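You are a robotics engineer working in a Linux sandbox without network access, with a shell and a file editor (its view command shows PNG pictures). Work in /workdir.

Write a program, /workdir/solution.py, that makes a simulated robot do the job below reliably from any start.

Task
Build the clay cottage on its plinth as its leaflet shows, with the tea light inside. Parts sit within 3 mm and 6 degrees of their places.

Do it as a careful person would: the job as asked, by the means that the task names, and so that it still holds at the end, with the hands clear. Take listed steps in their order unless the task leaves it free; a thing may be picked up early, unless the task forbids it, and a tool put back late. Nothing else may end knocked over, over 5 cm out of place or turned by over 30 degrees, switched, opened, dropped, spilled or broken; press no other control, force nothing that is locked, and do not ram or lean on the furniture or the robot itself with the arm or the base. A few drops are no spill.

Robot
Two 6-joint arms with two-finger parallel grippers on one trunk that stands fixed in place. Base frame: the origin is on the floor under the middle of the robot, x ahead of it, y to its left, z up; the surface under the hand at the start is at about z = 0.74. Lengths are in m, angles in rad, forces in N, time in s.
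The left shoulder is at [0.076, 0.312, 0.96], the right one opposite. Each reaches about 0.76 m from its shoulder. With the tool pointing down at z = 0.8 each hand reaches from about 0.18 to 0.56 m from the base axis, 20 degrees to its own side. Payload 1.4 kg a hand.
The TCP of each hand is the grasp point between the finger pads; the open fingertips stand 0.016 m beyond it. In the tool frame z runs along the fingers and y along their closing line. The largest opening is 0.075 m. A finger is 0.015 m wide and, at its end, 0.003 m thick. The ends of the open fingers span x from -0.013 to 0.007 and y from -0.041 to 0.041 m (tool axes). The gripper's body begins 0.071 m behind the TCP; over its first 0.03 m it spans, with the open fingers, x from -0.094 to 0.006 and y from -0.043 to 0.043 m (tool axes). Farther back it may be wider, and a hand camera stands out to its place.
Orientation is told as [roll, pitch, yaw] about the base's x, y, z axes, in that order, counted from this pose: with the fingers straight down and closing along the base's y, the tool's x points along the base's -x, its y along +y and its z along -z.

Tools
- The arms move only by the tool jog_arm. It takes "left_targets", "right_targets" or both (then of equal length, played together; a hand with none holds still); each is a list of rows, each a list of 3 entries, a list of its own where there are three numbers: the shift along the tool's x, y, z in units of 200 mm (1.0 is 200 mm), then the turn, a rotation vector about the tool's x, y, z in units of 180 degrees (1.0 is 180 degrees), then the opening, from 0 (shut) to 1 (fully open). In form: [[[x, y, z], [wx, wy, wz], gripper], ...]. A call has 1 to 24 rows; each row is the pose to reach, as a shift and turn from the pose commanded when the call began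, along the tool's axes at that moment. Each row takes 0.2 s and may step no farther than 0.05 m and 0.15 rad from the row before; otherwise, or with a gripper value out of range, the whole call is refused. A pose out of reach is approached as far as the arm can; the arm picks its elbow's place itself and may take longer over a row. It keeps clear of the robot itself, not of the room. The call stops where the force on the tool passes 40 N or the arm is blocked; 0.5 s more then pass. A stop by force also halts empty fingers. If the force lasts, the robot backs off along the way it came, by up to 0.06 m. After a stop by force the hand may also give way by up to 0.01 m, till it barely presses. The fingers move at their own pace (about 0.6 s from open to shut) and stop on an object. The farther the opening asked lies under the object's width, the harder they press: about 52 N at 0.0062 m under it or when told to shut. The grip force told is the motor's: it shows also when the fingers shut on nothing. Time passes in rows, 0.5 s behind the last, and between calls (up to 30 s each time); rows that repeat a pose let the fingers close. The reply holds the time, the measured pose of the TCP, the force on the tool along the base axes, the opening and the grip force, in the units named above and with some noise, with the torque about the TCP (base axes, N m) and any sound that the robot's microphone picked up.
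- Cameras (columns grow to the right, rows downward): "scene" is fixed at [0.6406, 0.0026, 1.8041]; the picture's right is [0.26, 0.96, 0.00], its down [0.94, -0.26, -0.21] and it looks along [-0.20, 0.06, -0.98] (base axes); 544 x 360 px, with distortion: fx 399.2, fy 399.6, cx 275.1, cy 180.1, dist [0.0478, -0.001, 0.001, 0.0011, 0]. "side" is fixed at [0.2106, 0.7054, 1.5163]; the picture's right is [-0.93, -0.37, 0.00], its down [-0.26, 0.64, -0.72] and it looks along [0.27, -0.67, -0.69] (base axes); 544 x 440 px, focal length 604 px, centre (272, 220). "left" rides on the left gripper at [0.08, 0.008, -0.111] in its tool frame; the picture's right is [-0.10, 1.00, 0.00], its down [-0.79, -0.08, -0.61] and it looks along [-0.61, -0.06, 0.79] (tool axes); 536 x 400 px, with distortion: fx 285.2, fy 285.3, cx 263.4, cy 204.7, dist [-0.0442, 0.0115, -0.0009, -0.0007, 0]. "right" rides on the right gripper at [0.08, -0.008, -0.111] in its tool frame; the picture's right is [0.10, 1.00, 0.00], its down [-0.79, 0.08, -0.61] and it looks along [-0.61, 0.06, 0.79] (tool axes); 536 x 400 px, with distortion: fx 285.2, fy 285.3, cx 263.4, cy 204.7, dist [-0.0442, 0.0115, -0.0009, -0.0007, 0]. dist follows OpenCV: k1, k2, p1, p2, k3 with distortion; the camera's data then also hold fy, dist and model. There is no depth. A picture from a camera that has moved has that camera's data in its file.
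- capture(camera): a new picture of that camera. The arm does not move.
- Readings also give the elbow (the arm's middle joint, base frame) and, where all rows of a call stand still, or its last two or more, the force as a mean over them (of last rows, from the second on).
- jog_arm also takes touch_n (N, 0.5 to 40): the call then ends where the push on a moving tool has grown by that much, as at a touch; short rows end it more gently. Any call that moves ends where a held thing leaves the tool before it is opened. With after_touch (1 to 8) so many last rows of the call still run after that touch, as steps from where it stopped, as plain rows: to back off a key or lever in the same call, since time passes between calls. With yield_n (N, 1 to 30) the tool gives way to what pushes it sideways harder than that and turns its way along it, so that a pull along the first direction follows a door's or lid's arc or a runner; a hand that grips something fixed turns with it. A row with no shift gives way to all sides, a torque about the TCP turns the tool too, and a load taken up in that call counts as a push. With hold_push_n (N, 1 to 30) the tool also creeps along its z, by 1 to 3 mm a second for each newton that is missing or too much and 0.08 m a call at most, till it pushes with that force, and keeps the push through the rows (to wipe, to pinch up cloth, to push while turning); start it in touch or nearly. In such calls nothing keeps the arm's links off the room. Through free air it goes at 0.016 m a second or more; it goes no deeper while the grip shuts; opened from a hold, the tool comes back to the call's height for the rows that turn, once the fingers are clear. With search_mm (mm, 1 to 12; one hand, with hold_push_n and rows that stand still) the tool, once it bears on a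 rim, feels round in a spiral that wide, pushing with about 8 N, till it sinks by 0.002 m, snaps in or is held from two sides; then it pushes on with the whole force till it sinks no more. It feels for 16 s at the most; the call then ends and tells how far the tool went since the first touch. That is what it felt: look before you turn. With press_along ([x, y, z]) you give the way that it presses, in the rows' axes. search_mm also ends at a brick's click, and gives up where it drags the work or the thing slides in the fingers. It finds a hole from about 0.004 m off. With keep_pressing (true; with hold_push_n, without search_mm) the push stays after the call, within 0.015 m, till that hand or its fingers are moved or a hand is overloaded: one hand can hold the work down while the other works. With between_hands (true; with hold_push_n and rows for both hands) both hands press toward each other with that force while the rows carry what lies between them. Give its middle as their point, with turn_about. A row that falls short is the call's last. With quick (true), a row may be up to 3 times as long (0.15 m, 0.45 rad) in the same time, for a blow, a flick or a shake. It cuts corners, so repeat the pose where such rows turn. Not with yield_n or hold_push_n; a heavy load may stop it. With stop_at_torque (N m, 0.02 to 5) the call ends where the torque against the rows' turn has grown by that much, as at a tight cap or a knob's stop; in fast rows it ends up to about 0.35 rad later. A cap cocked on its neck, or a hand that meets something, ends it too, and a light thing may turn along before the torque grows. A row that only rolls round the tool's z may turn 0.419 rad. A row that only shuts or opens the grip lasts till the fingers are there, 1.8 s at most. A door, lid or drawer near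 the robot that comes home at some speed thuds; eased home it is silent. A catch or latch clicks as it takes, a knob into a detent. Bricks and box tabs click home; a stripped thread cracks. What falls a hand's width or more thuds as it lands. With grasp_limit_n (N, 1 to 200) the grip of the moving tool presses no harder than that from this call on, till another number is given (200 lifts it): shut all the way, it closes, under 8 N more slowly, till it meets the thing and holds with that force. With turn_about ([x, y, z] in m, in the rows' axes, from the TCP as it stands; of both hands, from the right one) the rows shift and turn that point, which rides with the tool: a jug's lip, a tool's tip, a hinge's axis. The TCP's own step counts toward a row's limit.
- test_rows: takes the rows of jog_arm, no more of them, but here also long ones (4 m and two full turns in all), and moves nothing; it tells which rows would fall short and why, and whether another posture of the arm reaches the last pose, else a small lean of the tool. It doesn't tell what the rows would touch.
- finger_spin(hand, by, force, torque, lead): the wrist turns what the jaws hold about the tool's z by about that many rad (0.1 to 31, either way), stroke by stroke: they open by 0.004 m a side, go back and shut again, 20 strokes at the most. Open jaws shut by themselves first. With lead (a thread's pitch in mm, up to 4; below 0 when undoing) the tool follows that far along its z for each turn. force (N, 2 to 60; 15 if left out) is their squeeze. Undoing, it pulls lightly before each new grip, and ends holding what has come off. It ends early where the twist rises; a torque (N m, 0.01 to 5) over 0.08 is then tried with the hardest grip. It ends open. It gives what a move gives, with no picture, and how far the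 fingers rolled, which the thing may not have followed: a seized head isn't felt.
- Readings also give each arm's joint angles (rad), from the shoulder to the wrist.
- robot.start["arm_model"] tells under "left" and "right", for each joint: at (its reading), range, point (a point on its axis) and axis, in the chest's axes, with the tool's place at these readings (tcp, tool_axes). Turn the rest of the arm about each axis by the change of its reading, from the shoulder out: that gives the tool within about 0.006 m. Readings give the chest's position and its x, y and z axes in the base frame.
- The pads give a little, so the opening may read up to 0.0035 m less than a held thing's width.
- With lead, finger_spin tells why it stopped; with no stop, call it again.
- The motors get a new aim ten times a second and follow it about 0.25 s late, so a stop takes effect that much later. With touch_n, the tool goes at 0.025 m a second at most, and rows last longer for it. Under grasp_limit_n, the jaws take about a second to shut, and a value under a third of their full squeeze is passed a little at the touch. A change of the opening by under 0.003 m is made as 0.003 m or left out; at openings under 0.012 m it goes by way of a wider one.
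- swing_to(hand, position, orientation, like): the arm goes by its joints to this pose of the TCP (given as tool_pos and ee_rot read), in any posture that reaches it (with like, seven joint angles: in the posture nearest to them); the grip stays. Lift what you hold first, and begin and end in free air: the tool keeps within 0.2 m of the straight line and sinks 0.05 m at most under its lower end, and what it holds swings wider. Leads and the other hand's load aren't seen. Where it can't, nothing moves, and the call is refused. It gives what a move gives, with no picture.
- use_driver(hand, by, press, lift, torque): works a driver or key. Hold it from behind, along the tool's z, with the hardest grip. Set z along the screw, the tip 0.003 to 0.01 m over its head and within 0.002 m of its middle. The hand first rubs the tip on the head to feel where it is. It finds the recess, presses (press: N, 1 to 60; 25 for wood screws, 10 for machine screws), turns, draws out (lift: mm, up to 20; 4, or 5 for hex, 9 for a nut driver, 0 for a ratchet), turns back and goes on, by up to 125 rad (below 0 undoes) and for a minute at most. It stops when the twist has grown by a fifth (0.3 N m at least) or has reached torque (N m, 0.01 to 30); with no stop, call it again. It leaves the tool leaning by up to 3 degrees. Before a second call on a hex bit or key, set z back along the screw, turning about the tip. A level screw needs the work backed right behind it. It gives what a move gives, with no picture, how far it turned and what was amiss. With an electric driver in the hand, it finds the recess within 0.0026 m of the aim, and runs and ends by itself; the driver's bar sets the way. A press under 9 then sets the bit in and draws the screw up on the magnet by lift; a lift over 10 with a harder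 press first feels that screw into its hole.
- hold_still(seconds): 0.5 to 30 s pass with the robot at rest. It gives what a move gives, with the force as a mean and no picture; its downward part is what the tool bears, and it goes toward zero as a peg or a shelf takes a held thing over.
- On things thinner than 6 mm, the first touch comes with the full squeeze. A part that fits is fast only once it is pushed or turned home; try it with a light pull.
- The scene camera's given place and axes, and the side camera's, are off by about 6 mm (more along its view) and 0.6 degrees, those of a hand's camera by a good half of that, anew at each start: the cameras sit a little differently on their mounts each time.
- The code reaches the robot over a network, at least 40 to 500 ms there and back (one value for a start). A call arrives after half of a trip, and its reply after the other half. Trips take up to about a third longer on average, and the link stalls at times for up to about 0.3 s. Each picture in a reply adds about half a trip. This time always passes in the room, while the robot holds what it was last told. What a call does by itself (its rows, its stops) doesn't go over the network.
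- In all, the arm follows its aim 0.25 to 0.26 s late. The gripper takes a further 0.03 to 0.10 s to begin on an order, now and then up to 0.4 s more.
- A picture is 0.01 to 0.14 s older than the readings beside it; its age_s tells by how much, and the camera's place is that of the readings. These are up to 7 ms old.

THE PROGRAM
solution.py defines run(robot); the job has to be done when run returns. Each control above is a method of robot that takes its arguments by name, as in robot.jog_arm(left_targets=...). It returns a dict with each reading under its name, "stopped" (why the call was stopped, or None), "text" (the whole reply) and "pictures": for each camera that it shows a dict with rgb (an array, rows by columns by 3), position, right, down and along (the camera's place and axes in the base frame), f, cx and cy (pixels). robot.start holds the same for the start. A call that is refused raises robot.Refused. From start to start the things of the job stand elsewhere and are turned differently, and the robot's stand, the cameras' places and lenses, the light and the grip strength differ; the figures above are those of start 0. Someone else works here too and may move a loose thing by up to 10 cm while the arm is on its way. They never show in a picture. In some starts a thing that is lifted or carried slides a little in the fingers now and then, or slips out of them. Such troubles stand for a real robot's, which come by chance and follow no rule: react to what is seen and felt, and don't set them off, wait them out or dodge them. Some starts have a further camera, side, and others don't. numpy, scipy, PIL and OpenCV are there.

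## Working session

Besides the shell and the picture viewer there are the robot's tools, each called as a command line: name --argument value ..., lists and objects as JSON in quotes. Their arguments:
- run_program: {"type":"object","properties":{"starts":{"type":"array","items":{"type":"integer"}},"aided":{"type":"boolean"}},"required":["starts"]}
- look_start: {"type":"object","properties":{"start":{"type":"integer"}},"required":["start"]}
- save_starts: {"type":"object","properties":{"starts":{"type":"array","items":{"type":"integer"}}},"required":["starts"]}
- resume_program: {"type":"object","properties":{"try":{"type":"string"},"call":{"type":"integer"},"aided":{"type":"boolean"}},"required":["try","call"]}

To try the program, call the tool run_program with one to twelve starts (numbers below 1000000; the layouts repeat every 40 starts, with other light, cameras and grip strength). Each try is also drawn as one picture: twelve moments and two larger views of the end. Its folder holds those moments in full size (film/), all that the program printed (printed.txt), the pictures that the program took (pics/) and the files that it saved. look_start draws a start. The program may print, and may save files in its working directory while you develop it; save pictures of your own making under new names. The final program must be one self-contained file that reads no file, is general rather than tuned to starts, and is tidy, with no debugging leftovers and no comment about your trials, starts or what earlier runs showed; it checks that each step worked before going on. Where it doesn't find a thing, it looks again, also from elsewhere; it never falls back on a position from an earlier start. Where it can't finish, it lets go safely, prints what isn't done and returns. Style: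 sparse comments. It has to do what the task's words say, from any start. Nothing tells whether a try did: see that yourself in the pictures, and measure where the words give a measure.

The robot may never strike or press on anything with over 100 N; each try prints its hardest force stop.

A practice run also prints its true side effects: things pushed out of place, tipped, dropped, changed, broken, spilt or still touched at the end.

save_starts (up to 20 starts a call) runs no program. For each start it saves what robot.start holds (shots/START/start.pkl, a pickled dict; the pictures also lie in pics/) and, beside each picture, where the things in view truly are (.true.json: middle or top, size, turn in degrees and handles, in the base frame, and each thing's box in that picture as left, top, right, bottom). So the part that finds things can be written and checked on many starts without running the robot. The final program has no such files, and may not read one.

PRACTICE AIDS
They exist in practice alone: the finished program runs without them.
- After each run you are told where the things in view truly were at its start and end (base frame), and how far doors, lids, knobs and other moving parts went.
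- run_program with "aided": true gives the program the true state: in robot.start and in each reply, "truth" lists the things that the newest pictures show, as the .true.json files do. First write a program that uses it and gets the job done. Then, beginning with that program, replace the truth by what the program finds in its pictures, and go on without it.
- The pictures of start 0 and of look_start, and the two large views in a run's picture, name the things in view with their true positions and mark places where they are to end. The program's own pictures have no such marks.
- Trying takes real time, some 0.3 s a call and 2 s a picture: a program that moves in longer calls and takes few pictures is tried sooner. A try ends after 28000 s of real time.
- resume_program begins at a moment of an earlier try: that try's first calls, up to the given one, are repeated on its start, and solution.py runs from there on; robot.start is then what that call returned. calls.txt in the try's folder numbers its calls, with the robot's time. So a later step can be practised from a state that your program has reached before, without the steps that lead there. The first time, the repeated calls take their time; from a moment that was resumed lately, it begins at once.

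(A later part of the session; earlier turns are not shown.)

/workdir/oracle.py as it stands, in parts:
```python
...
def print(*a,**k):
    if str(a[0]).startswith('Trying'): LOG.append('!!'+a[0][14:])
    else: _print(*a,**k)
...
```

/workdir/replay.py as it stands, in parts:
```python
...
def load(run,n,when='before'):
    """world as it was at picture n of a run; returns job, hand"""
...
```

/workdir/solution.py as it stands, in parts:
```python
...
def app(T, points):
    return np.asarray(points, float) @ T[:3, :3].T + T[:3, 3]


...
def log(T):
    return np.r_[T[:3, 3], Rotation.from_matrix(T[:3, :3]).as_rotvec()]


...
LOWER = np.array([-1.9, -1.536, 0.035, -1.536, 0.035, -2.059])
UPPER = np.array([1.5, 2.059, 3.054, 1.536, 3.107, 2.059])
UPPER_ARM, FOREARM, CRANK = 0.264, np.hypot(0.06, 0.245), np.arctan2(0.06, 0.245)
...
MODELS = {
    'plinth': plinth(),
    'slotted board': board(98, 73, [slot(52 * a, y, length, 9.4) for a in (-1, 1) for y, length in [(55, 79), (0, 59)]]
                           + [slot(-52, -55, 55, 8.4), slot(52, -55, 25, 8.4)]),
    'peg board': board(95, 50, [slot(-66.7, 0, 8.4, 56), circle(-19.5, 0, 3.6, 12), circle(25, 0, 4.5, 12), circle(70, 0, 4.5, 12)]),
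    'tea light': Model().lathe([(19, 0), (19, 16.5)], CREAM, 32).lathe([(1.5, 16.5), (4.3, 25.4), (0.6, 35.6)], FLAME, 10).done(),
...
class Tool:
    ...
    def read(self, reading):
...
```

```bash
cd /workdir && cat src/h_plan.py
```

```text
# ---------------------------------------------------------------- choosing grasps and viewpoints

# Per kind, in millimetres and degrees: the point between the pads, the closing line's heading,
# the width there, how far the TCP stays behind that point, and a cost for the less sure holds.
GABLE_PINCHES = [(0, 0, 68, 0, 8, 0, 0), (16, 0, 57, 0, 8, 0, 0.3), (-16, 0, 57, 0, 8, 0, 0.3)]
WEBS = {'plinth': [(0, 12, 0, 56.4, 0), (0, 12, 90, 59.2, 0), (0, 58.5, 0, 19, 0.5), (54, -55, 0, 26.1, 0.7)],
        'slotted board': [(-52, -27.7, 0, 46.1, 0.8), (-52, -66.1, 0, 13.8, 1.2), (-52, 27.5, 0, 45.6, 0.8), (52, 27.5, 0, 45.6, 0.8)],
        'peg board': [(-83, 0, 90, 24.1, 1.3)]}
PINCHES = {
    **{kind: [(x, y, -3.5, yaw + flip, width, 11.5, cost) for flip in (0, 180) for x, y, yaw, width, cost in webs] for kind, webs in WEBS.items()},
    'tea light': [(0, 0, 13, 0, 38, 10, 0), (0, 0, 14, 0, 38, 11, 0.2)],
    'doorway gable': GABLE_PINCHES,
    'window gable': GABLE_PINCHES,
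    'wall': [(x, 0, z, 0, 8, 0, abs(x) / 60 + (z - 45) / 40) for x in (0, -12, 12) for z in (45, 52)],
    'fence': [(x, 0, 30, 0, 7, 1, abs(x) / 50) for x in (0, -11, 11)],
    'door': [(0, 0, 38, 0, 7, 0, 0), (5, 0, 37, 0, 7, 3, 0.4), (-5, 0, 37, 0, 7, 3, 0.4)],
    'roof': [(2, 0, z, yaw, 20, 10.5, cost) for yaw in (0, 180) for z, cost in [(15, 0), (17, 0.5)]] + [
        (0, y, z, yaw, 48.4, 11.5, 0.5 + z / 8 + abs(y) / 60) for yaw in (90, 270) for y in (0, -34, 34) for z in (6, 7.5)],
    'ridge': [(0, y, 16.5, 90, 22, 9, abs(y) / 50) for y in (0, -20, 20)],
    'chimney': [(0, 0, 24, 0, 18.5, 8, 0)],
    'poplar': [(0, 0, 38, 0, 24.5, 6, 0)],
    'round tree': [(0, 0, 26, 0, 32, 7, 0)],
}
# A move sets a part's leading corner off its place by u, v and z, with the part tipped lengthwise and leaning
# crosswise, and pushes it along, across and down. Millimetres, degrees and newtons.
Move = collections.namedtuple('Move', 'u v z tip lean along across down', defaults=(0,) * 5)
# Where a part may catch: the move to wait in, the stages that lead on, the height and the play that show it is through,
# and a matrix that mirrors and turns the moves.
Gate = collections.namedtuple('Gate', 'hover stages through play side', defaults=(np.inf, np.eye(3)))
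HOME = Move(0, 0, 0, down=3)


def across_groove(u, tip, rest):
    """A leaning plate is swept over a groove till its lower edge meets the far side, and is stood up in it."""
    return [[Move(u, -2.5, 7.3, tip, 8), Move(u, -2.5, 7.3, tip, 8, down=2.5), Move(u, 0.4, 6, tip, 8, across=3.5, down=2.5)],
            [Move(u, 0.4, max(rest, 4), tip, 8, across=0.7, down=2.5), Move(u, 0, rest, tip, down=2.5)]]


def along_groove(tip, rest):
    """A tipped part is pushed on till its lower end meets the end of its hollow, and is set level."""
    return [[Move(0.4, 0, rest - 0.5, tip, along=3, down=1.5)], [Move(0.4, 0, rest / 3, 0.6 * tip, along=2.5, down=2), HOME]]


def groove(u, tip, rest):
    return Gate(Move(u, -2.5, 12, tip, 8), across_groove(u, tip, rest) + along_groove(tip, rest), 4)


def hole(depth, play=np.inf):
    return Gate(Move(0, 0, depth + 3), [[Move(0, 0, depth - 5)], [HOME]], depth / 2, play)


# A leaning trunk dips into its hole, is drawn against the far side and stood up.
PLANTING = Gate(Move(0, -3, 12, 0, 14), [[Move(0, -3, 7, 0, 14), Move(0, -3, 7, 0, 14, down=2), Move(0, 0.8, 6, 0, 14, across=1.9, down=2)],
                                         [Move(0, 0.4, 5, 0, 7, across=1, down=2.5), Move(0, 0, 3, down=2)], [HOME]], 4)
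GATES = {
    'tea light': [Gate(Move(-3, 0, 8, 8), [[Move(-3, 0, 2.5, 8), Move(-3, 0, 2.5, 8, down=2)]] + along_groove(8, 2), 2.8)],
    'doorway gable': [groove(-3, 5, 1.6)],
    'window gable': [groove(-3, 5, 1.6)],
    # A wall first passes between the gables; at the end it pushes each gable's foot, which sets them upright.
    'wall': [Gate(Move(-2.5, 0, 68, 8), [[Move(-2.5, 0, 60, 8), Move(1.2, 0, 57, 8)], [Move(0.6, 0, 51, 5.6), Move(0, 0, 45)]], 56),
             Gate(Move(0, -2.5, 12, 0, 8), across_groove(0, 0, 2.5) + [[Move(0.6, 0, 2.5, along=2.2)], [Move(-0.6, 0, 2.5, along=-2.2)], [HOME]], 4)],
    'fence': [groove(-3, 6, 2.9)],
    'door': [groove(-2.5, 8.5, 5)],
    'roof': [Gate(Move(-5, 0, 5), [[Move(-5, 0, 0), Move(-5, 0, 0, down=1.5), Move(0, 0, 0, down=1.5)]], 2.8, 0.7)],
    'ridge': [hole(9, 0.7)],
    'chimney': [hole(8)],
    'poplar': [PLANTING],
    'round tree': [PLANTING],
}
ONTO_TABLE = Gate(Move(0, 0, 8), [[Move(0, 0, -5)]], 7)
TAKE_GAP, LEAVE_GAP = 0.013, 0.008
AWKWARD, HOPELESS = 4.0, 6.5
Plan = collections.namedtuple('Plan', 'cost hand width take base leave')


def stroke_of(kind):
    return max(STROKE, (GATES[kind][0].hover.z + 11) * MM)


def sole(kind):
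    return MODELS[kind].verts[MODELS[kind].verts[:, 2] < 1e-6]


def eased(gate, share):
    """The gate with only a share of its tilts and sweeps."""
    (hover,), *stages = [[Move(*np.multiply(move, share))._replace(z=move.z, down=move.down) for move in stage] for stage in [[gate.hover], *gate.stages]]
    return gate._replace(hover=hover, stages=stages)


def lead(kind, move, side):
    """What a move means: the part's pose from its place, the leading corner, and the force."""
    corner = sole(kind).max(0) * (move.tip > 0, move.lean > 0, 0)
    offset = spot(move.u, move.v, move.z) @ pose(corner, turn(np.array([-move.lean, move.tip, 0]) * DEG)) @ pose(-corner)
    return pose(R=side) @ offset @ pose(R=side.T), side @ corner, side @ (move.along, move.across, -move.down)


def symmetry(kind):
    return np.array([spot(0, 0, 0, yaw) for yaw in range(0, 360, 20 if kind in ROUND else 360 if kind in ('roof', *WEBS) else 180)])


@functools.lru_cache(maxsize=None)
def grasps(kind):
    """Tool poses in the part's frame, with their widths and costs."""
    itself = Crowd([] if kind in WEBS else [Block(MODELS[kind], np.eye(4))], -1)
    found = [(spot(x, y, z, yaw) @ tool_pose((0, 0, 0), pitch=pitch * DEG) @ spot(0, 0, -depth), width * MM,
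              cost + (kind in PLATES) * (max(abs(pitch) - 45, 0) / 12) ** 2)
             for x, y, z, yaw, width, depth, cost in PINCHES[kind] for pitch in np.linspace(-60, 60, 17)
             if kind not in WEBS or -20 < pitch < 40]
    return tuple(map(np.array, zip(*[(G, width, cost) for G, width, cost in found if itself.room(hand_shape(G, width + 0.004)) > 0])))


@functools.lru_cache(maxsize=None)
def scant_holds(kind):
    """Holds that reach farther but only serve to drag a part: flatter, shallower and askew."""
    itself, found = Crowd([Block(MODELS[kind], np.eye(4))], -1), []
    for pinch, skew, back, pitch in itertools.product(PINCHES[kind], (0, -16, 16, -30, 30), (-4, 0, 4, 8), (-45, -30, 0, 30, 45, 51, 54, 57)):
        x, y, z, yaw, width, depth, _ = pinch
        G = spot(x, y, z, yaw + skew) @ spot(-back, 0, 0) @ tool_pose((0, 0, 0), pitch=pitch * DEG) @ spot(0, 0, -depth)
        pads = app(G, np.array([(4 * np.sign(pitch), side * (width / 2 / np.cos(skew * DEG) - 1.5), 12.5) for side in (1, -1)]) * MM)
        if itself.distances(pads).max() < 0 and itself.room(hand_shape(G, (width + 20) * MM)) > 0:
            found.append((G, width * MM, abs(skew) / 60 + max(back, 0) / 25))
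    return tuple(map(np.array, zip(*found)))


def before_trunk(tools):
    return (tools[..., 0, :3] @ WRIST.verts.T).min(-1) + tools[..., 0, 3] - TRUNK.verts[:, 0].max()


def strain(hand, tools, stroke):
    """What it costs an arm to hold tool poses and to rise from them."""
    room = np.minimum(hand.tool.solve(tools)[1], hand.tool.solve(raised(tools, stroke))[1] + 0.04)
    lean = ((np.arcsin(-tools[..., 2, 0].clip(-1, 1)) - 10 * DEG) / (50 * DEG)) ** 2 + tools[..., 2, 1] ** 2
    cramped = (3 * (1 - before_trunk(tools) / 0.045).clip(0) ** 2).clip(max=4)
    return np.where(room > 0.07, lean + cramped + 1.5 * (1 - room / 0.3).clip(0) ** 2, np.inf)


class Stand:
    """A part at one pose, with each grasp in each of the part's symmetric turns."""

    def __init__(self, hands, kind, T, bodies, gap, stroke=STROKE, holds=None):
        self.G, self.widths, self.base_costs = holds or grasps(kind)
        self.hands, self.turns, self.T, self.gap, self.stroke = hands, symmetry(kind), T, gap, stroke
        self.tools = T @ self.turns @ self.G[:, None]
        flat = [body for body in bodies if body.model.mats[0] in (LAWN, WOOD)]
        self.flat = Crowd(flat, min(app(T, MODELS[kind].verts)[:, 2].min(), TABLE + 0.002))
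        self.tall = Crowd([body for body in bodies if body not in flat and body.model is not TRUNK], 0)
        self.closeness = np.full(self.tools.shape[:2], np.nan)

    def costs(self, move=None):
        """Per arm, grasp and turn, with the part and its surroundings moved if a move is given."""
        tools = self.tools if move is None else move @ self.tools
        strains = np.array([strain(hand, tools, self.stroke) for hand in self.hands])
        for g, k in np.argwhere(np.isfinite(strains).any(0) & np.isnan(self.closeness)):
            low, high, top = (hand_shape(raised(self.tools[g, k], h), self.widths[g] + self.gap) for h in (0, 0.02, 0.04))
            room = self.tall.room(low + high + top[:1]) if self.flat.room(low) > 0.0004 else 0
            self.closeness[g, k] = 2 * np.exp(-room / 0.003) + 0.4 * np.exp(-room / 0.015) if room > 0.0012 else np.inf
        costs = strains + np.nan_to_num(self.closeness, nan=np.inf, posinf=np.inf)
        for h, g, k in np.argwhere(np.isfinite(costs) & (before_trunk(tools) < 0.015)):
            hand, way = self.hands[h], np.array([raised(tools[g, k], height) for height in (0, 0.02, self.stroke)])
            if move is not None or hand.trunk_room(solve_joints(hand.s, way), self.widths[g] + self.gap) < 0:
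                costs[h, g, k] = np.inf
        return costs


def best_plan(world, takes, target, base, noise=0.0):
    """The cheapest grasp, given what each costs where the part is, that also suits a target on a base."""
    leaves = target.costs()
    total = takes.min(2) + leaves.min(2) + target.base_costs + world.rng.uniform(0, noise, takes.shape[:2])
    h, g = np.unravel_index(total.argmin(), total.shape)
    here, there = target.turns[takes[h, g].argmin()], target.turns[leaves[h, g].argmin()]
    return Plan(total[h, g], world.hands[h], target.widths[g], here @ target.G[g], base, inv(base.T) @ target.T @ there @ inv(here))


def finished_before(kind):
    """The kinds and places of the parts that may be on the plinth when one of this kind comes."""
    kinds = [dict.fromkeys(name.rstrip(' 12') for name in step) for step in STEPS]
    last = next(k for k, step in enumerate(kinds) if kind in step)
    return [(other, place) for step in kinds[:last + 1] for other in step for place in PLACES[other]]


def viewpoint(world, hands, points, distance, steepness, ignore=(), busy=(), across=np.zeros(3), towards=np.zeros(3)):
    """A hand, and a pose from which its camera sees the points from about that far and that steeply."""
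    rng, n, target = world.rng, 4000, points.mean(0)
    busy = [*busy, *(block for hand in world.hands if hand.held for block in hand.shape())]
    options = []
    for hand in hands:
        T = np.tile(np.eye(4), (n, 1, 1))
        T[:, :3, :3] = Rotation.from_euler('xyz', rng.uniform((-25, -45, -180), (25, 20, 180), (n, 3)), degrees=True).as_matrix() @ DOWN
        seen = rng.uniform((-0.5, -0.55, 1), (0.5, -0.15, 1), (n, 3))
        seen *= (rng.uniform(0.85, 1.6, n) * distance / norm(seen))[:, None]
        T[:, :3, 3] = target - np.einsum('nij,nj->ni', T[:, :3, :3], app(hand.camera.local, seen))
        T[0], seen[0] = hand.T, app(inv(hand.camera.T), target)
        eyes = (T @ hand.camera.local)[:, :3, 3]
        rays = (target - eyes) / norm(seen)[:, None]
        q, room = hand.tool.solve(T)
        cost = ((np.arcsin(-rays[:, 2]) - steepness) / (20 * DEG)) ** 2 + 2 * np.abs(np.log(norm(seen) / distance)) + 1.5 * np.abs(rays @ across)
        cost += 2 * (norm(towards) - rays @ towards) + 0.1 * norm(q - hand.tool.q) + 0.5 * np.abs(seen[:, 0] / seen[:, 2]) - 0.4 * (np.arange(n) == 0)
        usable = (room > 0.12) & (T[:, 2, 3] > CRUISE + 0.02) & (np.abs(seen[:, 0]) < 0.55 * seen[:, 2]) & (np.abs(seen[:, 1] / seen[:, 2] + 0.35) < 0.25)
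        options += [(cost[k], hand, T[k], q[k], eyes[k]) for k in np.flatnonzero(usable)]
    crowd, screens = world.crowd(extra=keep_out(busy)), world.crowd(ignore, busy)
    best = np.inf, None, None
    for cost, hand, T, q, eye in sorted(options, key=cheapness):
        if cost > best[0]:
            break
        lines = points + np.linspace(0.04, 0.85, 45)[:, None, None] * (eye - points)
        cost += 4 * np.mean(screens.distances(lines.reshape(-1, 3)).reshape(45, -1).min(0) < 0)
        if cost < best[0]:
            gripper, wrist, _, *limbs = arm_shape(hand.s, q, FULL_OPENING)
            if crowd.room([gripper, wrist, *limbs]) > 0.028:
                best = cost, hand, T
    return best[1:]
```

```bash
cd /workdir && ls runs/040_start392 | head; grep -n -i "stop" runs/040_start392/calls.txt | cut -c1-300 | head; sed -n 1,5p runs/040_start392/calls.txt | cut -c1-300; grep "TEXT" runs/040_start392/log.txt | head -2 | cut -c380-1400; python3 - <<'E'
import pickle,numpy as np
exec(open('solution.py').read().split('import pickle,time')[0])
np.set_printoptions(precision=3,suppress=True,linewidth=200)
S=pickle.load(open('runs/040_start392/log.pkl','rb'))
print(CRANK,UPPER_ARM,FOREARM,LOWER,UPPER)
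for s in S:
    if s['side']=='right' and 168<s['n']<198:
        t=s['after']['tools'][1];tr=[x for x in s['truth'] if 'roof' in x.get('name','') and 'half' in x['name']] if s['truth'] else ''
        print(s['n'],'read',t['reading'],'bend r %.3f t %.3f'%(t['reading'][2]-CRANK,t['q'][2]-CRANK),t['T'][:3,3],[ (x['middle']) for x in tr if x['middle'][0]>0.7], s['after']['frames'][[k for k in s['after']['frames'] if k.startswith('roof 2')][0]][1][:3,3])
E
```

```text
calls.txt
film
film.png
log.pkl
log.txt
pics
printed.txt
solution.py
1 2.3 s jog_arm
2 7.8 s jog_arm
3 8.0 s capture
4 23.6 s jog_arm
5 27.0 s jog_arm
om after the stop); the commanded pose is now the measured one']
om after the stop); the commanded pose is now the measured one']
0.2401710078601731 0.264 0.2522399651125888 [-1.9   -1.536  0.035 -1.536  0.035 -2.059] [1.5   2.059 3.054 1.536 3.107 2.059]Traceback (most recent call last):
  File "<stdin>", line 9, in <module>
KeyError: 'middle'
```

```bash
cd /workdir && python3 - <<'E'
import pickle,numpy as np
exec(open('solution.py').read().split('import pickle,time')[0])
np.set_printoptions(precision=3,suppress=True,linewidth=200)
S=pickle.load(open('runs/040_start392/log.pkl','rb'))
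for s in S:
    if s['side']=='right' and 168<s['n']<198:
        t=s['after']['tools'][1]
        if s['n']==169: print([x for x in s['truth'] if 'roof' in x['name']][:1])
        tr=[[v for k,v in x.items() if 'middle' in k] for x in s['truth'] if 'half' in x['name']]
        T=s['after']['frames'][[k for k in s['after']['frames'] if k.startswith('roof 2')][0]][1]
        print(s['n'],'read',t['reading'],'bend r %.3f t %.3f'%(t['reading'][2]-CRANK,t['q'][2]-CRANK),t['T'][:3,3],tr[-1:], app(T,MODELS['roof'].middle))
E
```

```text
[{'name': 'roof half', 'centre': [0.51, -0.009, 0.822], 'size': [0.049, 0.088, 0.023], 'yaw': -90.0, 'tilt': 35, 'foot_top_z': [0.798, 0.846]}]
169 read [0.244 1.098 0.93  0.    1.909 0.279] bend r 0.690 t 0.690 [ 0.731 -0.18   0.863] [[]] [ 0.74  -0.184  0.751]
170 read [0.238 1.337 0.612 0.221 1.903 0.287] bend r 0.372 t 0.378 [ 0.732 -0.183  0.798] [[]] [ 0.744 -0.182  0.751]
171 read [0.24  1.432 0.515 0.231 1.895 0.284] bend r 0.274 t 0.281 [ 0.735 -0.181  0.773] [[]] [ 0.749 -0.18   0.751]
173 read [0.295 0.9   0.763 0.964 1.95  1.272] bend r 0.523 t 0.516 [ 0.616 -0.157  0.925] [[]] [ 0.749 -0.18   0.751]
175 read [0.26  1.1   0.831 0.253 1.914 0.301] bend r 0.591 t 0.577 [ 0.713 -0.172  0.859] [[]] [ 0.749 -0.179  0.751]
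176 read [0.269 1.161 0.948 0.071 1.914 0.282] bend r 0.707 t 0.697 [ 0.707 -0.172  0.802] [[]] [ 0.743 -0.183  0.751]
177 read [ 0.25   1.172  1.05  -0.04   1.88   0.257] bend r 0.810 t 0.800 [ 0.699 -0.178  0.772] [[]] [ 0.743 -0.183  0.751]
179 read [0.333 0.915 1.015 0.682 2.056 1.442] bend r 0.775 t 0.767 [ 0.621 -0.15   0.864] [[]] [ 0.741 -0.185  0.751]
181 read [0.228 1.106 0.917 0.018 1.873 0.249] bend r 0.677 t 0.673 [ 0.732 -0.186  0.858] [[]] [ 0.741 -0.185  0.751]
182 read [0.231 1.322 0.636 0.212 1.862 0.25 ] bend r 0.396 t 0.397 [ 0.732 -0.184  0.798] [[]] [ 0.744 -0.183  0.751]
183 read [0.228 1.407 0.554 0.202 1.855 0.247] bend r 0.314 t 0.319 [ 0.735 -0.182  0.774] [[]] [ 0.746 -0.183  0.751]
184 read [0.229 1.48  0.489 0.187 1.856 0.248] bend r 0.249 t 0.252 [ 0.74  -0.181  0.757] [[]] [ 0.751 -0.181  0.751]
186 read [0.292 0.959 0.841 0.947 1.926 1.617] bend r 0.600 t 0.588 [ 0.611 -0.155  0.872] [[]] [ 0.744 -0.182  0.751]
188 read [0.231 1.121 0.907 0.012 1.872 0.251] bend r 0.667 t 0.659 [ 0.734 -0.183  0.853] [[]] [ 0.742 -0.184  0.751]
189 read [0.227 1.339 0.608 0.233 1.856 0.248] bend r 0.368 t 0.368 [ 0.731 -0.184  0.795] [[]] [ 0.744 -0.183  0.751]
190 read [0.229 1.407 0.547 0.208 1.855 0.247] bend r 0.307 t 0.308 [ 0.737 -0.182  0.778] [[]] [ 0.747 -0.182  0.751]
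192 read [0.088 0.827 1.074 0.797 1.608 1.493] bend r 0.833 t 0.821 [ 0.604 -0.217  0.881] [[]] [ 0.739 -0.186  0.75 ]
194 read [ 0.232  1.077  0.967 -0.01   1.863  0.247] bend r 0.727 t 0.716 [ 0.73  -0.186  0.861] [[]] [ 0.74  -0.186  0.75 ]
195 read [0.232 1.338 0.615 0.225 1.859 0.247] bend r 0.375 t 0.375 [ 0.73  -0.186  0.793] [[]] [ 0.743 -0.185  0.75 ]
196 read [0.235 1.409 0.546 0.215 1.86  0.252] bend r 0.306 t 0.307 [ 0.735 -0.183  0.775] [[]] [ 0.747 -0.184  0.75 ]
197 read [0.232 1.478 0.505 0.189 1.856 0.249] bend r 0.264 t 0.266 [ 0.736 -0.183  0.751] [[]] [ 0.751 -0.183  0.75 ]
```

```bash
cd /workdir && cat rv.py | head -40; ls runs/040_start392/pics | sed -n '165,200p' | tr '\n' ' '
```

```text
# rv.py RUN out when n1 n2 ... : overlays of the believed state (before/after) on pictures, cropped round the focus part
exec(open('/workdir/replay.py').read())
def ov(run,n,when,name=None,half=90,scale=3):
    j,h,e=load(run,n,when);w=j.world;v=w.view(h);im=overlay(v,scale,flip=False)
    if name:
        b=w[name];c=v.lens.bend(v.lens.pixel(app(inv(v.camera.T)@b.T,b.model.middle)))
        x,y=np.clip(c,half,(v.lens.w-half,v.lens.h-half)).astype(int)*scale;im=im[y-half*scale:y+half*scale,x-half*scale:x+half*scale]
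    im=im[::-1,::-1].copy() if h else im.copy()
    cv2.putText(im,'#%d %s'%(n,when),(4,16),0,0.55,(0,0,255),2);return im
if __name__=='__main__':
    run=glob.glob('/workdir/runs/'+sys.argv[1])[0].split('/')[-1]
    ims=[ov(run,int(n),sys.argv[3],sys.argv[4] if sys.argv[4]!='-' else None,scale=3 if sys.argv[4]!='-' else 2) for n in sys.argv[5:]]
    mont(ims,sys.argv[2],3 if sys.argv[4]!='-' else 2)
236_right.json 236_right.png 237_left.json 237_left.png 245_right.json 245_right.png 246_left.json 246_left.png 251_right.json 251_right.png 252_left.json 252_left.png 255_right.json 255_right.png 258_left.json 258_left.png 260_left.json 260_left.png 262_left.json 262_left.png 264_left.json 264_left.png 269_left.json 269_left.png 273_right.json 273_right.png 274_left.json 274_left.png 277_right.json 277_right.png 278_left.json 278_left.png 280_right.json 280_right.png 281_left.json 281_left.png 
```

```bash
cd /workdir && python3 rv.py 040_start392 /tmp/a.png after "roof 2" 170 173 176 177 184 192
```

```text
(no output)
```

View /tmp/a.png

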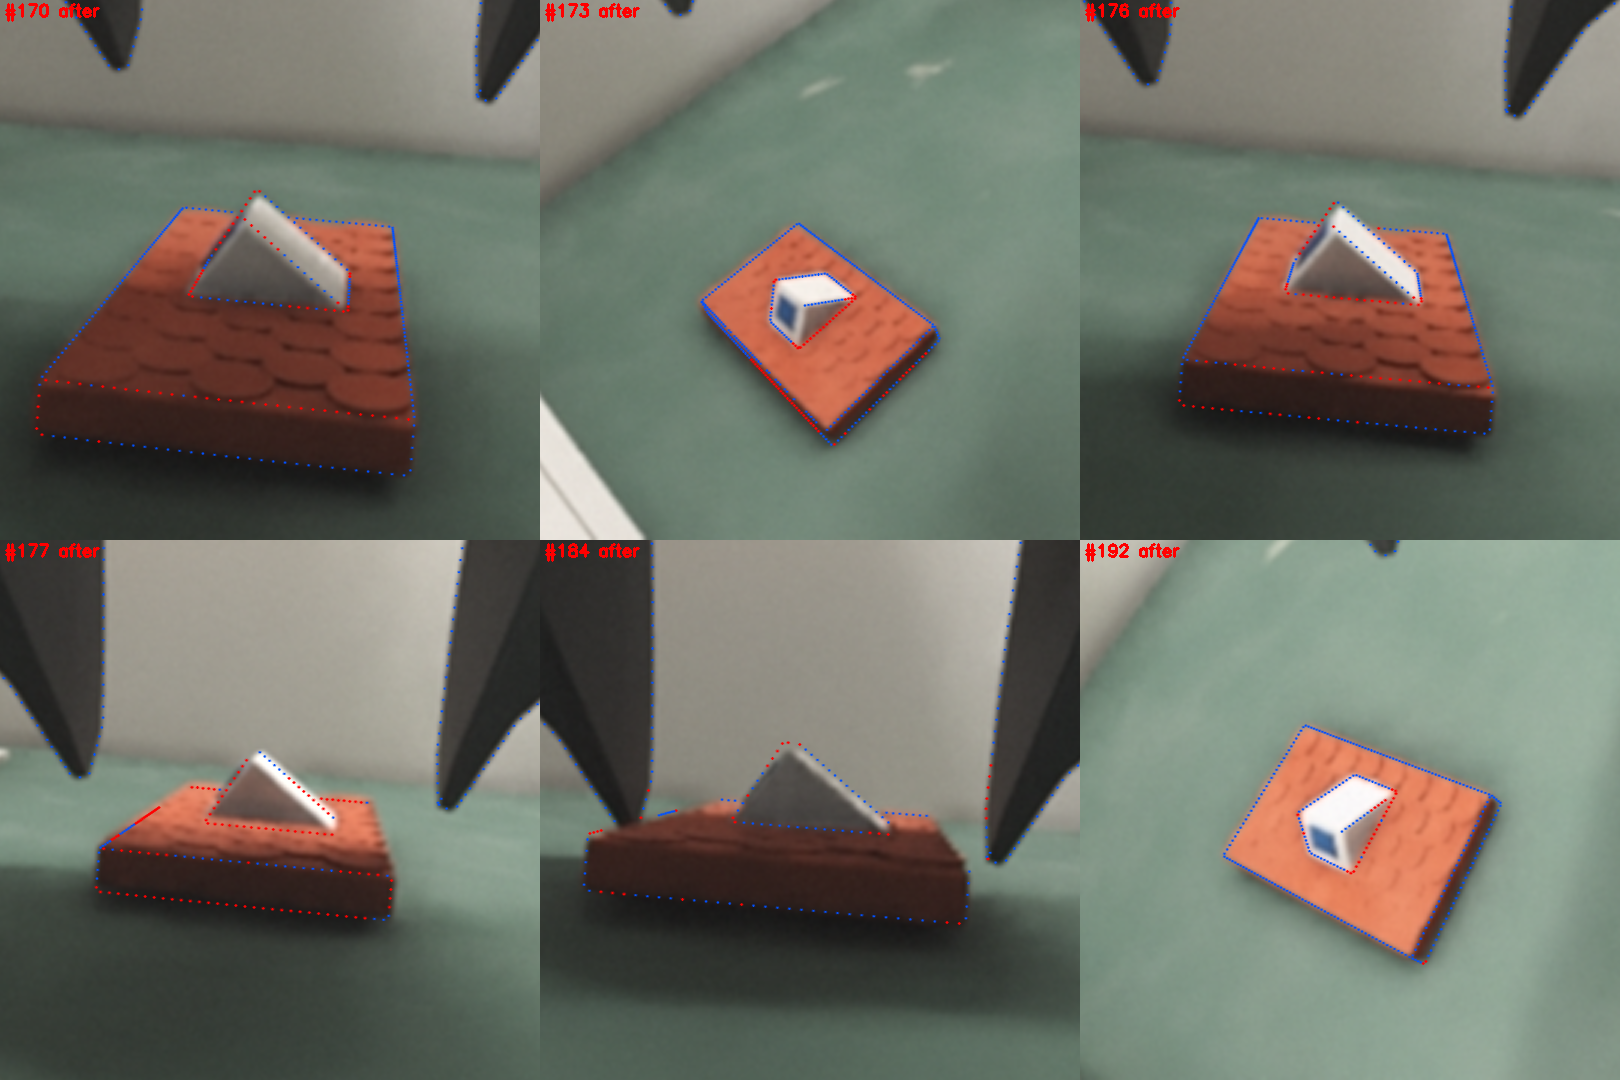

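```bash
cd /workdir && sed -n '/SLIDE plinth/,/DONE tea/p' runs/040_start360/log.txt | cut -c1-220 | grep -v "LOCATE\|found plinth" | sed -n '14,75p'; grep -n "class Match" -A22 src/e_view.py; grep -n "def explain" -A45 src/e_view.py
```

```text
 167   #23 R   PL:870/0.96/1.00 tea:107/0.90/0.99
 167 GRASP tea light left cost 2.1 pitch 30 [671. 300. 740.] take [-5.  0. 24.]
 174   #24 L to[-52.0 -2.4 -82.7 0.1 -8.2 0.2] lag[1.2 2.1 1.9] tea:85/0.92/0.96
 180   #25 L to[-22.3 -1.5 -41.4 -0.1 0.2 -0.1] lag[-0.4 -2.   3.2] MOVED PL[-1.6 -0.0 -0.0 0.0 -0.0 0.2] MOVED SB[-1.7 -1.9 0.0 0.1 0.0 0.2] MOVED tea[-2.2 2.0 -0.0 0.0 0.0 0.0] MOVED r1[-0.4 -1.9 0.0 -0.0 0.0 0.2] MOVE
 180 TROUBLE in grasp the tea light is not where it was
 202   #26 L   PL:793/0.95/1.00
 208   #27 L   tea:158/0.97/0.99
 208   found tea light [669. 302. 740.] 0
 224   #28 R   PL:947/0.96/1.00 tea:65/0.82/0.94 gD:277/0.51/0.95
 224 GRASP tea light left cost 2.1 pitch 30 [669. 301. 740.] take [-5.  0. 24.]
 228   #29 L to[-47.1 -1.5 -82.8 -0.0 -8.0 0.1] lag[-1.6 -1.7 -3.9] tea:64/0.92/0.98
 232   #30 L to[-22.6 -0.2 -40.6 -0.3 0.3 -0.2] lag[ 0.2 -1.9  3.7]
 232 TROUBLE in grasp the tea light is not where it was
 256   #31 R   PL:717/0.98/1.00
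 264   #32 L   tea:156/0.95/1.00
 264   found tea light [669. 302. 740.] 0
 277   #33 R   PL:936/0.95/1.00 tea:143/0.92/0.98
 277 GRASP tea light left cost 2.6 pitch 30 [669. 301. 740.] take [-5.  0. 24.]
 280   #34 L to[-49.2 -1.1 -84.7 0.4 -8.4 0.2] lag[-1.3 -0.4  2.8] tea:78/0.90/0.97
 285   #35 L to[-21.6 -0.7 -39.0 -0.3 -0.0 0.0] lag[ 0.5 -2.   2.6]
 285 TROUBLE in grasp the tea light is not where it was
 309   #36 R   PL:781/0.92/1.00
 318   #37 L   tea:160/0.96/1.00
 318   found tea light [668. 302. 740.] 0
 335   #38 R   PL:897/0.95/1.00 w1:204/0.36/0.93
 335 GRASP tea light left cost 2.6 pitch 30 [668. 302. 739.] take [-5.  0. 24.]
 338   #39 L to[-48.9 0.0 -84.1 -0.2 -8.0 -0.1] lag[-1.2  0.5  2.2] tea:75/0.89/0.99
 343   #40 L to[-21.5 -1.2 -38.0 -0.2 0.2 -0.3] lag[0.5 0.1 1.5]
 343 TROUBLE in grasp the tea light is not where it was
 367   #41 L   PL:897/0.96/1.00
 376   #42 L   tea:153/0.94/0.99
 376   found tea light [668. 302. 739.] 0
 394   #43 R   PL:948/0.94/1.00 tea:98/0.89/1.00
 394 GRASP tea light left cost 2.9 pitch 30 [668. 302. 739.] take [-5.  0. 24.]
 398   #44 L to[-47.7 -0.2 -82.7 -0.0 -7.8 -0.0] lag[-0.8  0.1 -3.9] tea:69/0.94/0.97
 401   #45 L to[-22.7 0.2 -39.4 -0.3 0.4 -0.1] lag[0.7 0.1 2.9]
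 401 TROUBLE in grasp the tea light is not where it was
 426   #46 R   PL:712/0.94/1.00
 434   #47 L   tea:157/0.94/1.00
 434   found tea light [668. 302. 739.] 0
 449   #48 R   PL:892/0.95/1.00 gD:297/0.50/1.00
 449 GRASP tea light left cost 2.4 pitch 30 [668. 302. 739.] take [-5.  0. 24.]
 453   #49 L to[-46.9 -3.1 -81.8 0.3 -7.8 -0.0] lag[-1.  -1.5 -4.6] tea:59/0.92/0.98
 457   #50 L to[-22.5 -2.6 -38.1 -0.2 -0.0 0.1] lag[ 1.1 -2.2  2.4] tea:12/0.91/1.00
 459   #51 L to[-9.1 -2.5 -17.9 -0.1 0.6 0.1] lag[ 1.3 -3.4  3.7] tea:14/1.00/1.00 gD:274/0.36/0.93
 461   #52 L to[5.4 1.0 2.7 -0.2 0.8 -0.0] lag[-0.3 -1.5  1.2] tea:56/0.92/1.00 gD:181/0.37/0.92
 463   #53 L to[-6.3 0.4 -3.8 -0.1 -0.6 -0.1] lag[-0.3  0.5  0.2] tea:42/0.82/1.00 gD:205/0.37/0.93
 465   #54 L to[2.3 0.3 1.0 -0.0 0.2 -0.2] lag[-1.6  0.4 -4.4] tea:57/0.88/1.00 gD:186/0.39/0.92
 468   SHUT tea [-0.8  0.8 -0.7] [ 0.8 -0.   2.6]
 468   gripped 36.6 of 38.0
 472   #55 L  lag[-0.8 -2.2 -4.3] tea:112/0.83/0.99 MOVED tea[2.0 -0.0 1.3 0.1 -0.6 0.0]
 472 PLACE tea light in hand [3.6 -0.0 1.5 0.1 -1.0 0.0] pitch 29
 478   #56 R   PL:897/0.93/1.00 tea:50/0.76/1.00 fen:173/0.54/1.00
 478   #57 L  lag[-0.8 -1.3 -1.7] PL:511/0.97/1.00 tea:111/0.71/0.99
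 488   #58 R at[-1.0 0.2 18.1 -0.0 0.1 0.2]  PL:820/0.94/1.00 tea:55/0.96/1.00
 488   #59 L at[0.1 1.2 17.2 0.2 0.2 0.4] lag[ 1.  -3.2  3.5] PL:615/0.90/1.00 tea:110/0.86/1.00
 488 INSERT tea light 8
 492   #60 R at[-3.9 -0.1 10.7 0.1 8.1 -0.1]  PL:776/0.94/1.00 tea:56/0.96/1.00
 492   #61 L at[-3.1 -0.6 10.6 0.2 8.0 0.1] lag[-0.4 -2.3  2.6] PL:603/0.88/0.99 tea:110/0.85/1.00
 502   #62 R at[-0.1 -0.2 0.9 -0.1 0.5 0.2]  PL:742/0.93/1.00 tea:36/0.73/0.97
 502   #63 L at[0.9 -0.3 0.8 0.1 -0.1 0.3] lag[ 0.2 -1.3  0.6] PL:561/0.87/1.00 tea:79/0.84/1.00
 502   FEEL tea 0/1/8 (-3.3 -0.6 7.9 t8.0 l-0.2) (-5.9 -0.6 1.6 t8.3 l-0.0) (2.5 0.6 1.4 t7.5 l-0.0) (0.5 -0.6 0.3 t0.1 l0.3) seen (0.9 -0.2 0.8 t-0.1 l-0.1) pl 0.1
11:class Match:
12-    """How well a body's model agrees with a picture."""
13-
14-    def __init__(self, edges=0, worth=0.0, fit=0.0, pixels=0, fill=0.0):
15-        self.edges, self.worth, self.fit, self.pixels, self.fill = edges, worth, fit, pixels, fill
16-
17-    @property
18-    def good(self):
19-        return self.edges >= 12 and self.fit > 0.55 and (self.fill > 0.4 or self.pixels < 30)
20-
21-    @property
22-    def absent(self):
23-        return self.edges >= 40 and self.pixels > 150 and self.fit + self.fill / 2 < 0.85 and not self.good
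24-
25-
26-def support(found):
27-    """The length of edges that agree, beyond what chance would give."""
28-    return sum(match.worth * (match.fit - 0.35) for match in found.values() if match.good)
29-
30-
31-class Trace:
32-    """A body's edge samples in a picture. Twists are motions of the body along the camera's axes."""
33-
276:    def explain(self, bodies, suspects, enough=0.8):
277-        """Fits bodies, and tries for each suspect that fits poorly the changes that are given for it, each with the proof that it needs."""
278-        filter = self.camera.filter
279-        before = filter.state()
280-        best, after = self.match(bodies), filter.state()
281-        for group, changes in suspects:
282-            kept, bar = before, 0
283-            for proof, change in changes:
284-                matches = [best[body] for body in group if body in best]
285-                worth = sum(match.worth for match in matches)
286-                if sum(match.edges for match in matches) < 20 or sum(match.worth * match.fit for match in matches) > enough * worth:
287-                    break
288-                filter.restore(before)
289-                change()
290-                changed, found = filter.state(), self.match(bodies)
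291-                needed = proof * max(0.12 * worth, 6)
292-                if support(found) - needed > support(best) - bar:
293-                    best, after, kept, bar = found, filter.state(), changed, needed
294-            before = kept
295-        filter.restore(after)
296-        self.found.update(best)
297-
298-    def pixels(self, body):
299-        return self.areas[self.shown.index(body)] if body in self.shown else 0
300-
301-    def cloth(self):
302-        red, blue, _ = np.moveaxis(self.balanced(self.flat), -1, 0)
303-        return (self.likeness(self.flat, CLOTH, 1.3) > 0.3) & (red < -0.11) & (red < blue - 0.06)
304-
305-    def table_top(self):
306-        """The outline of the table, as far as the picture shows it."""
307-        _, labels, stats, _ = cv2.connectedComponentsWithStats(cv2.morphologyEx(np.uint8(self.cloth()), cv2.MORPH_OPEN, np.ones((3, 3))))
308-        areas = stats[1:, cv2.CC_STAT_AREA]
309-        rows, columns = np.nonzero(np.isin(labels, 1 + np.flatnonzero(areas > 0.08 * areas.max())))
310-        points = self.ground(np.c_[columns, rows], TABLE)[:, :2]
311-        points = points[norm(points) < 1.3]
312-        return points[ConvexHull(points).vertices]
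313-
314-    def over(self, outline):
315-        """The pixels in which the inside of an outline on the table would show."""
316-        equations = ConvexHull(outline).equations
317-        coarse = (self.ground(self.grid[::2, ::2], TABLE)[..., :2] @ equations[:, :2].T + equations[:, 2]).max(-1) < 0
318-        return cv2.resize(np.uint8(coarse), None, fx=2, fy=2, interpolation=cv2.INTER_NEAREST)[:self.lens.h, :self.lens.w] > 0
319-
320-    def search(self, group, attitudes, unseen, floor):
321-        """Tries a group of models in each attitude on each patch of its main colour. Returns the best score and pose."""
```

```bash
cd /workdir && python3 rv.py 040_start360 /tmp/a.png after - 25 30 50 52
```

```text
(no output)
```

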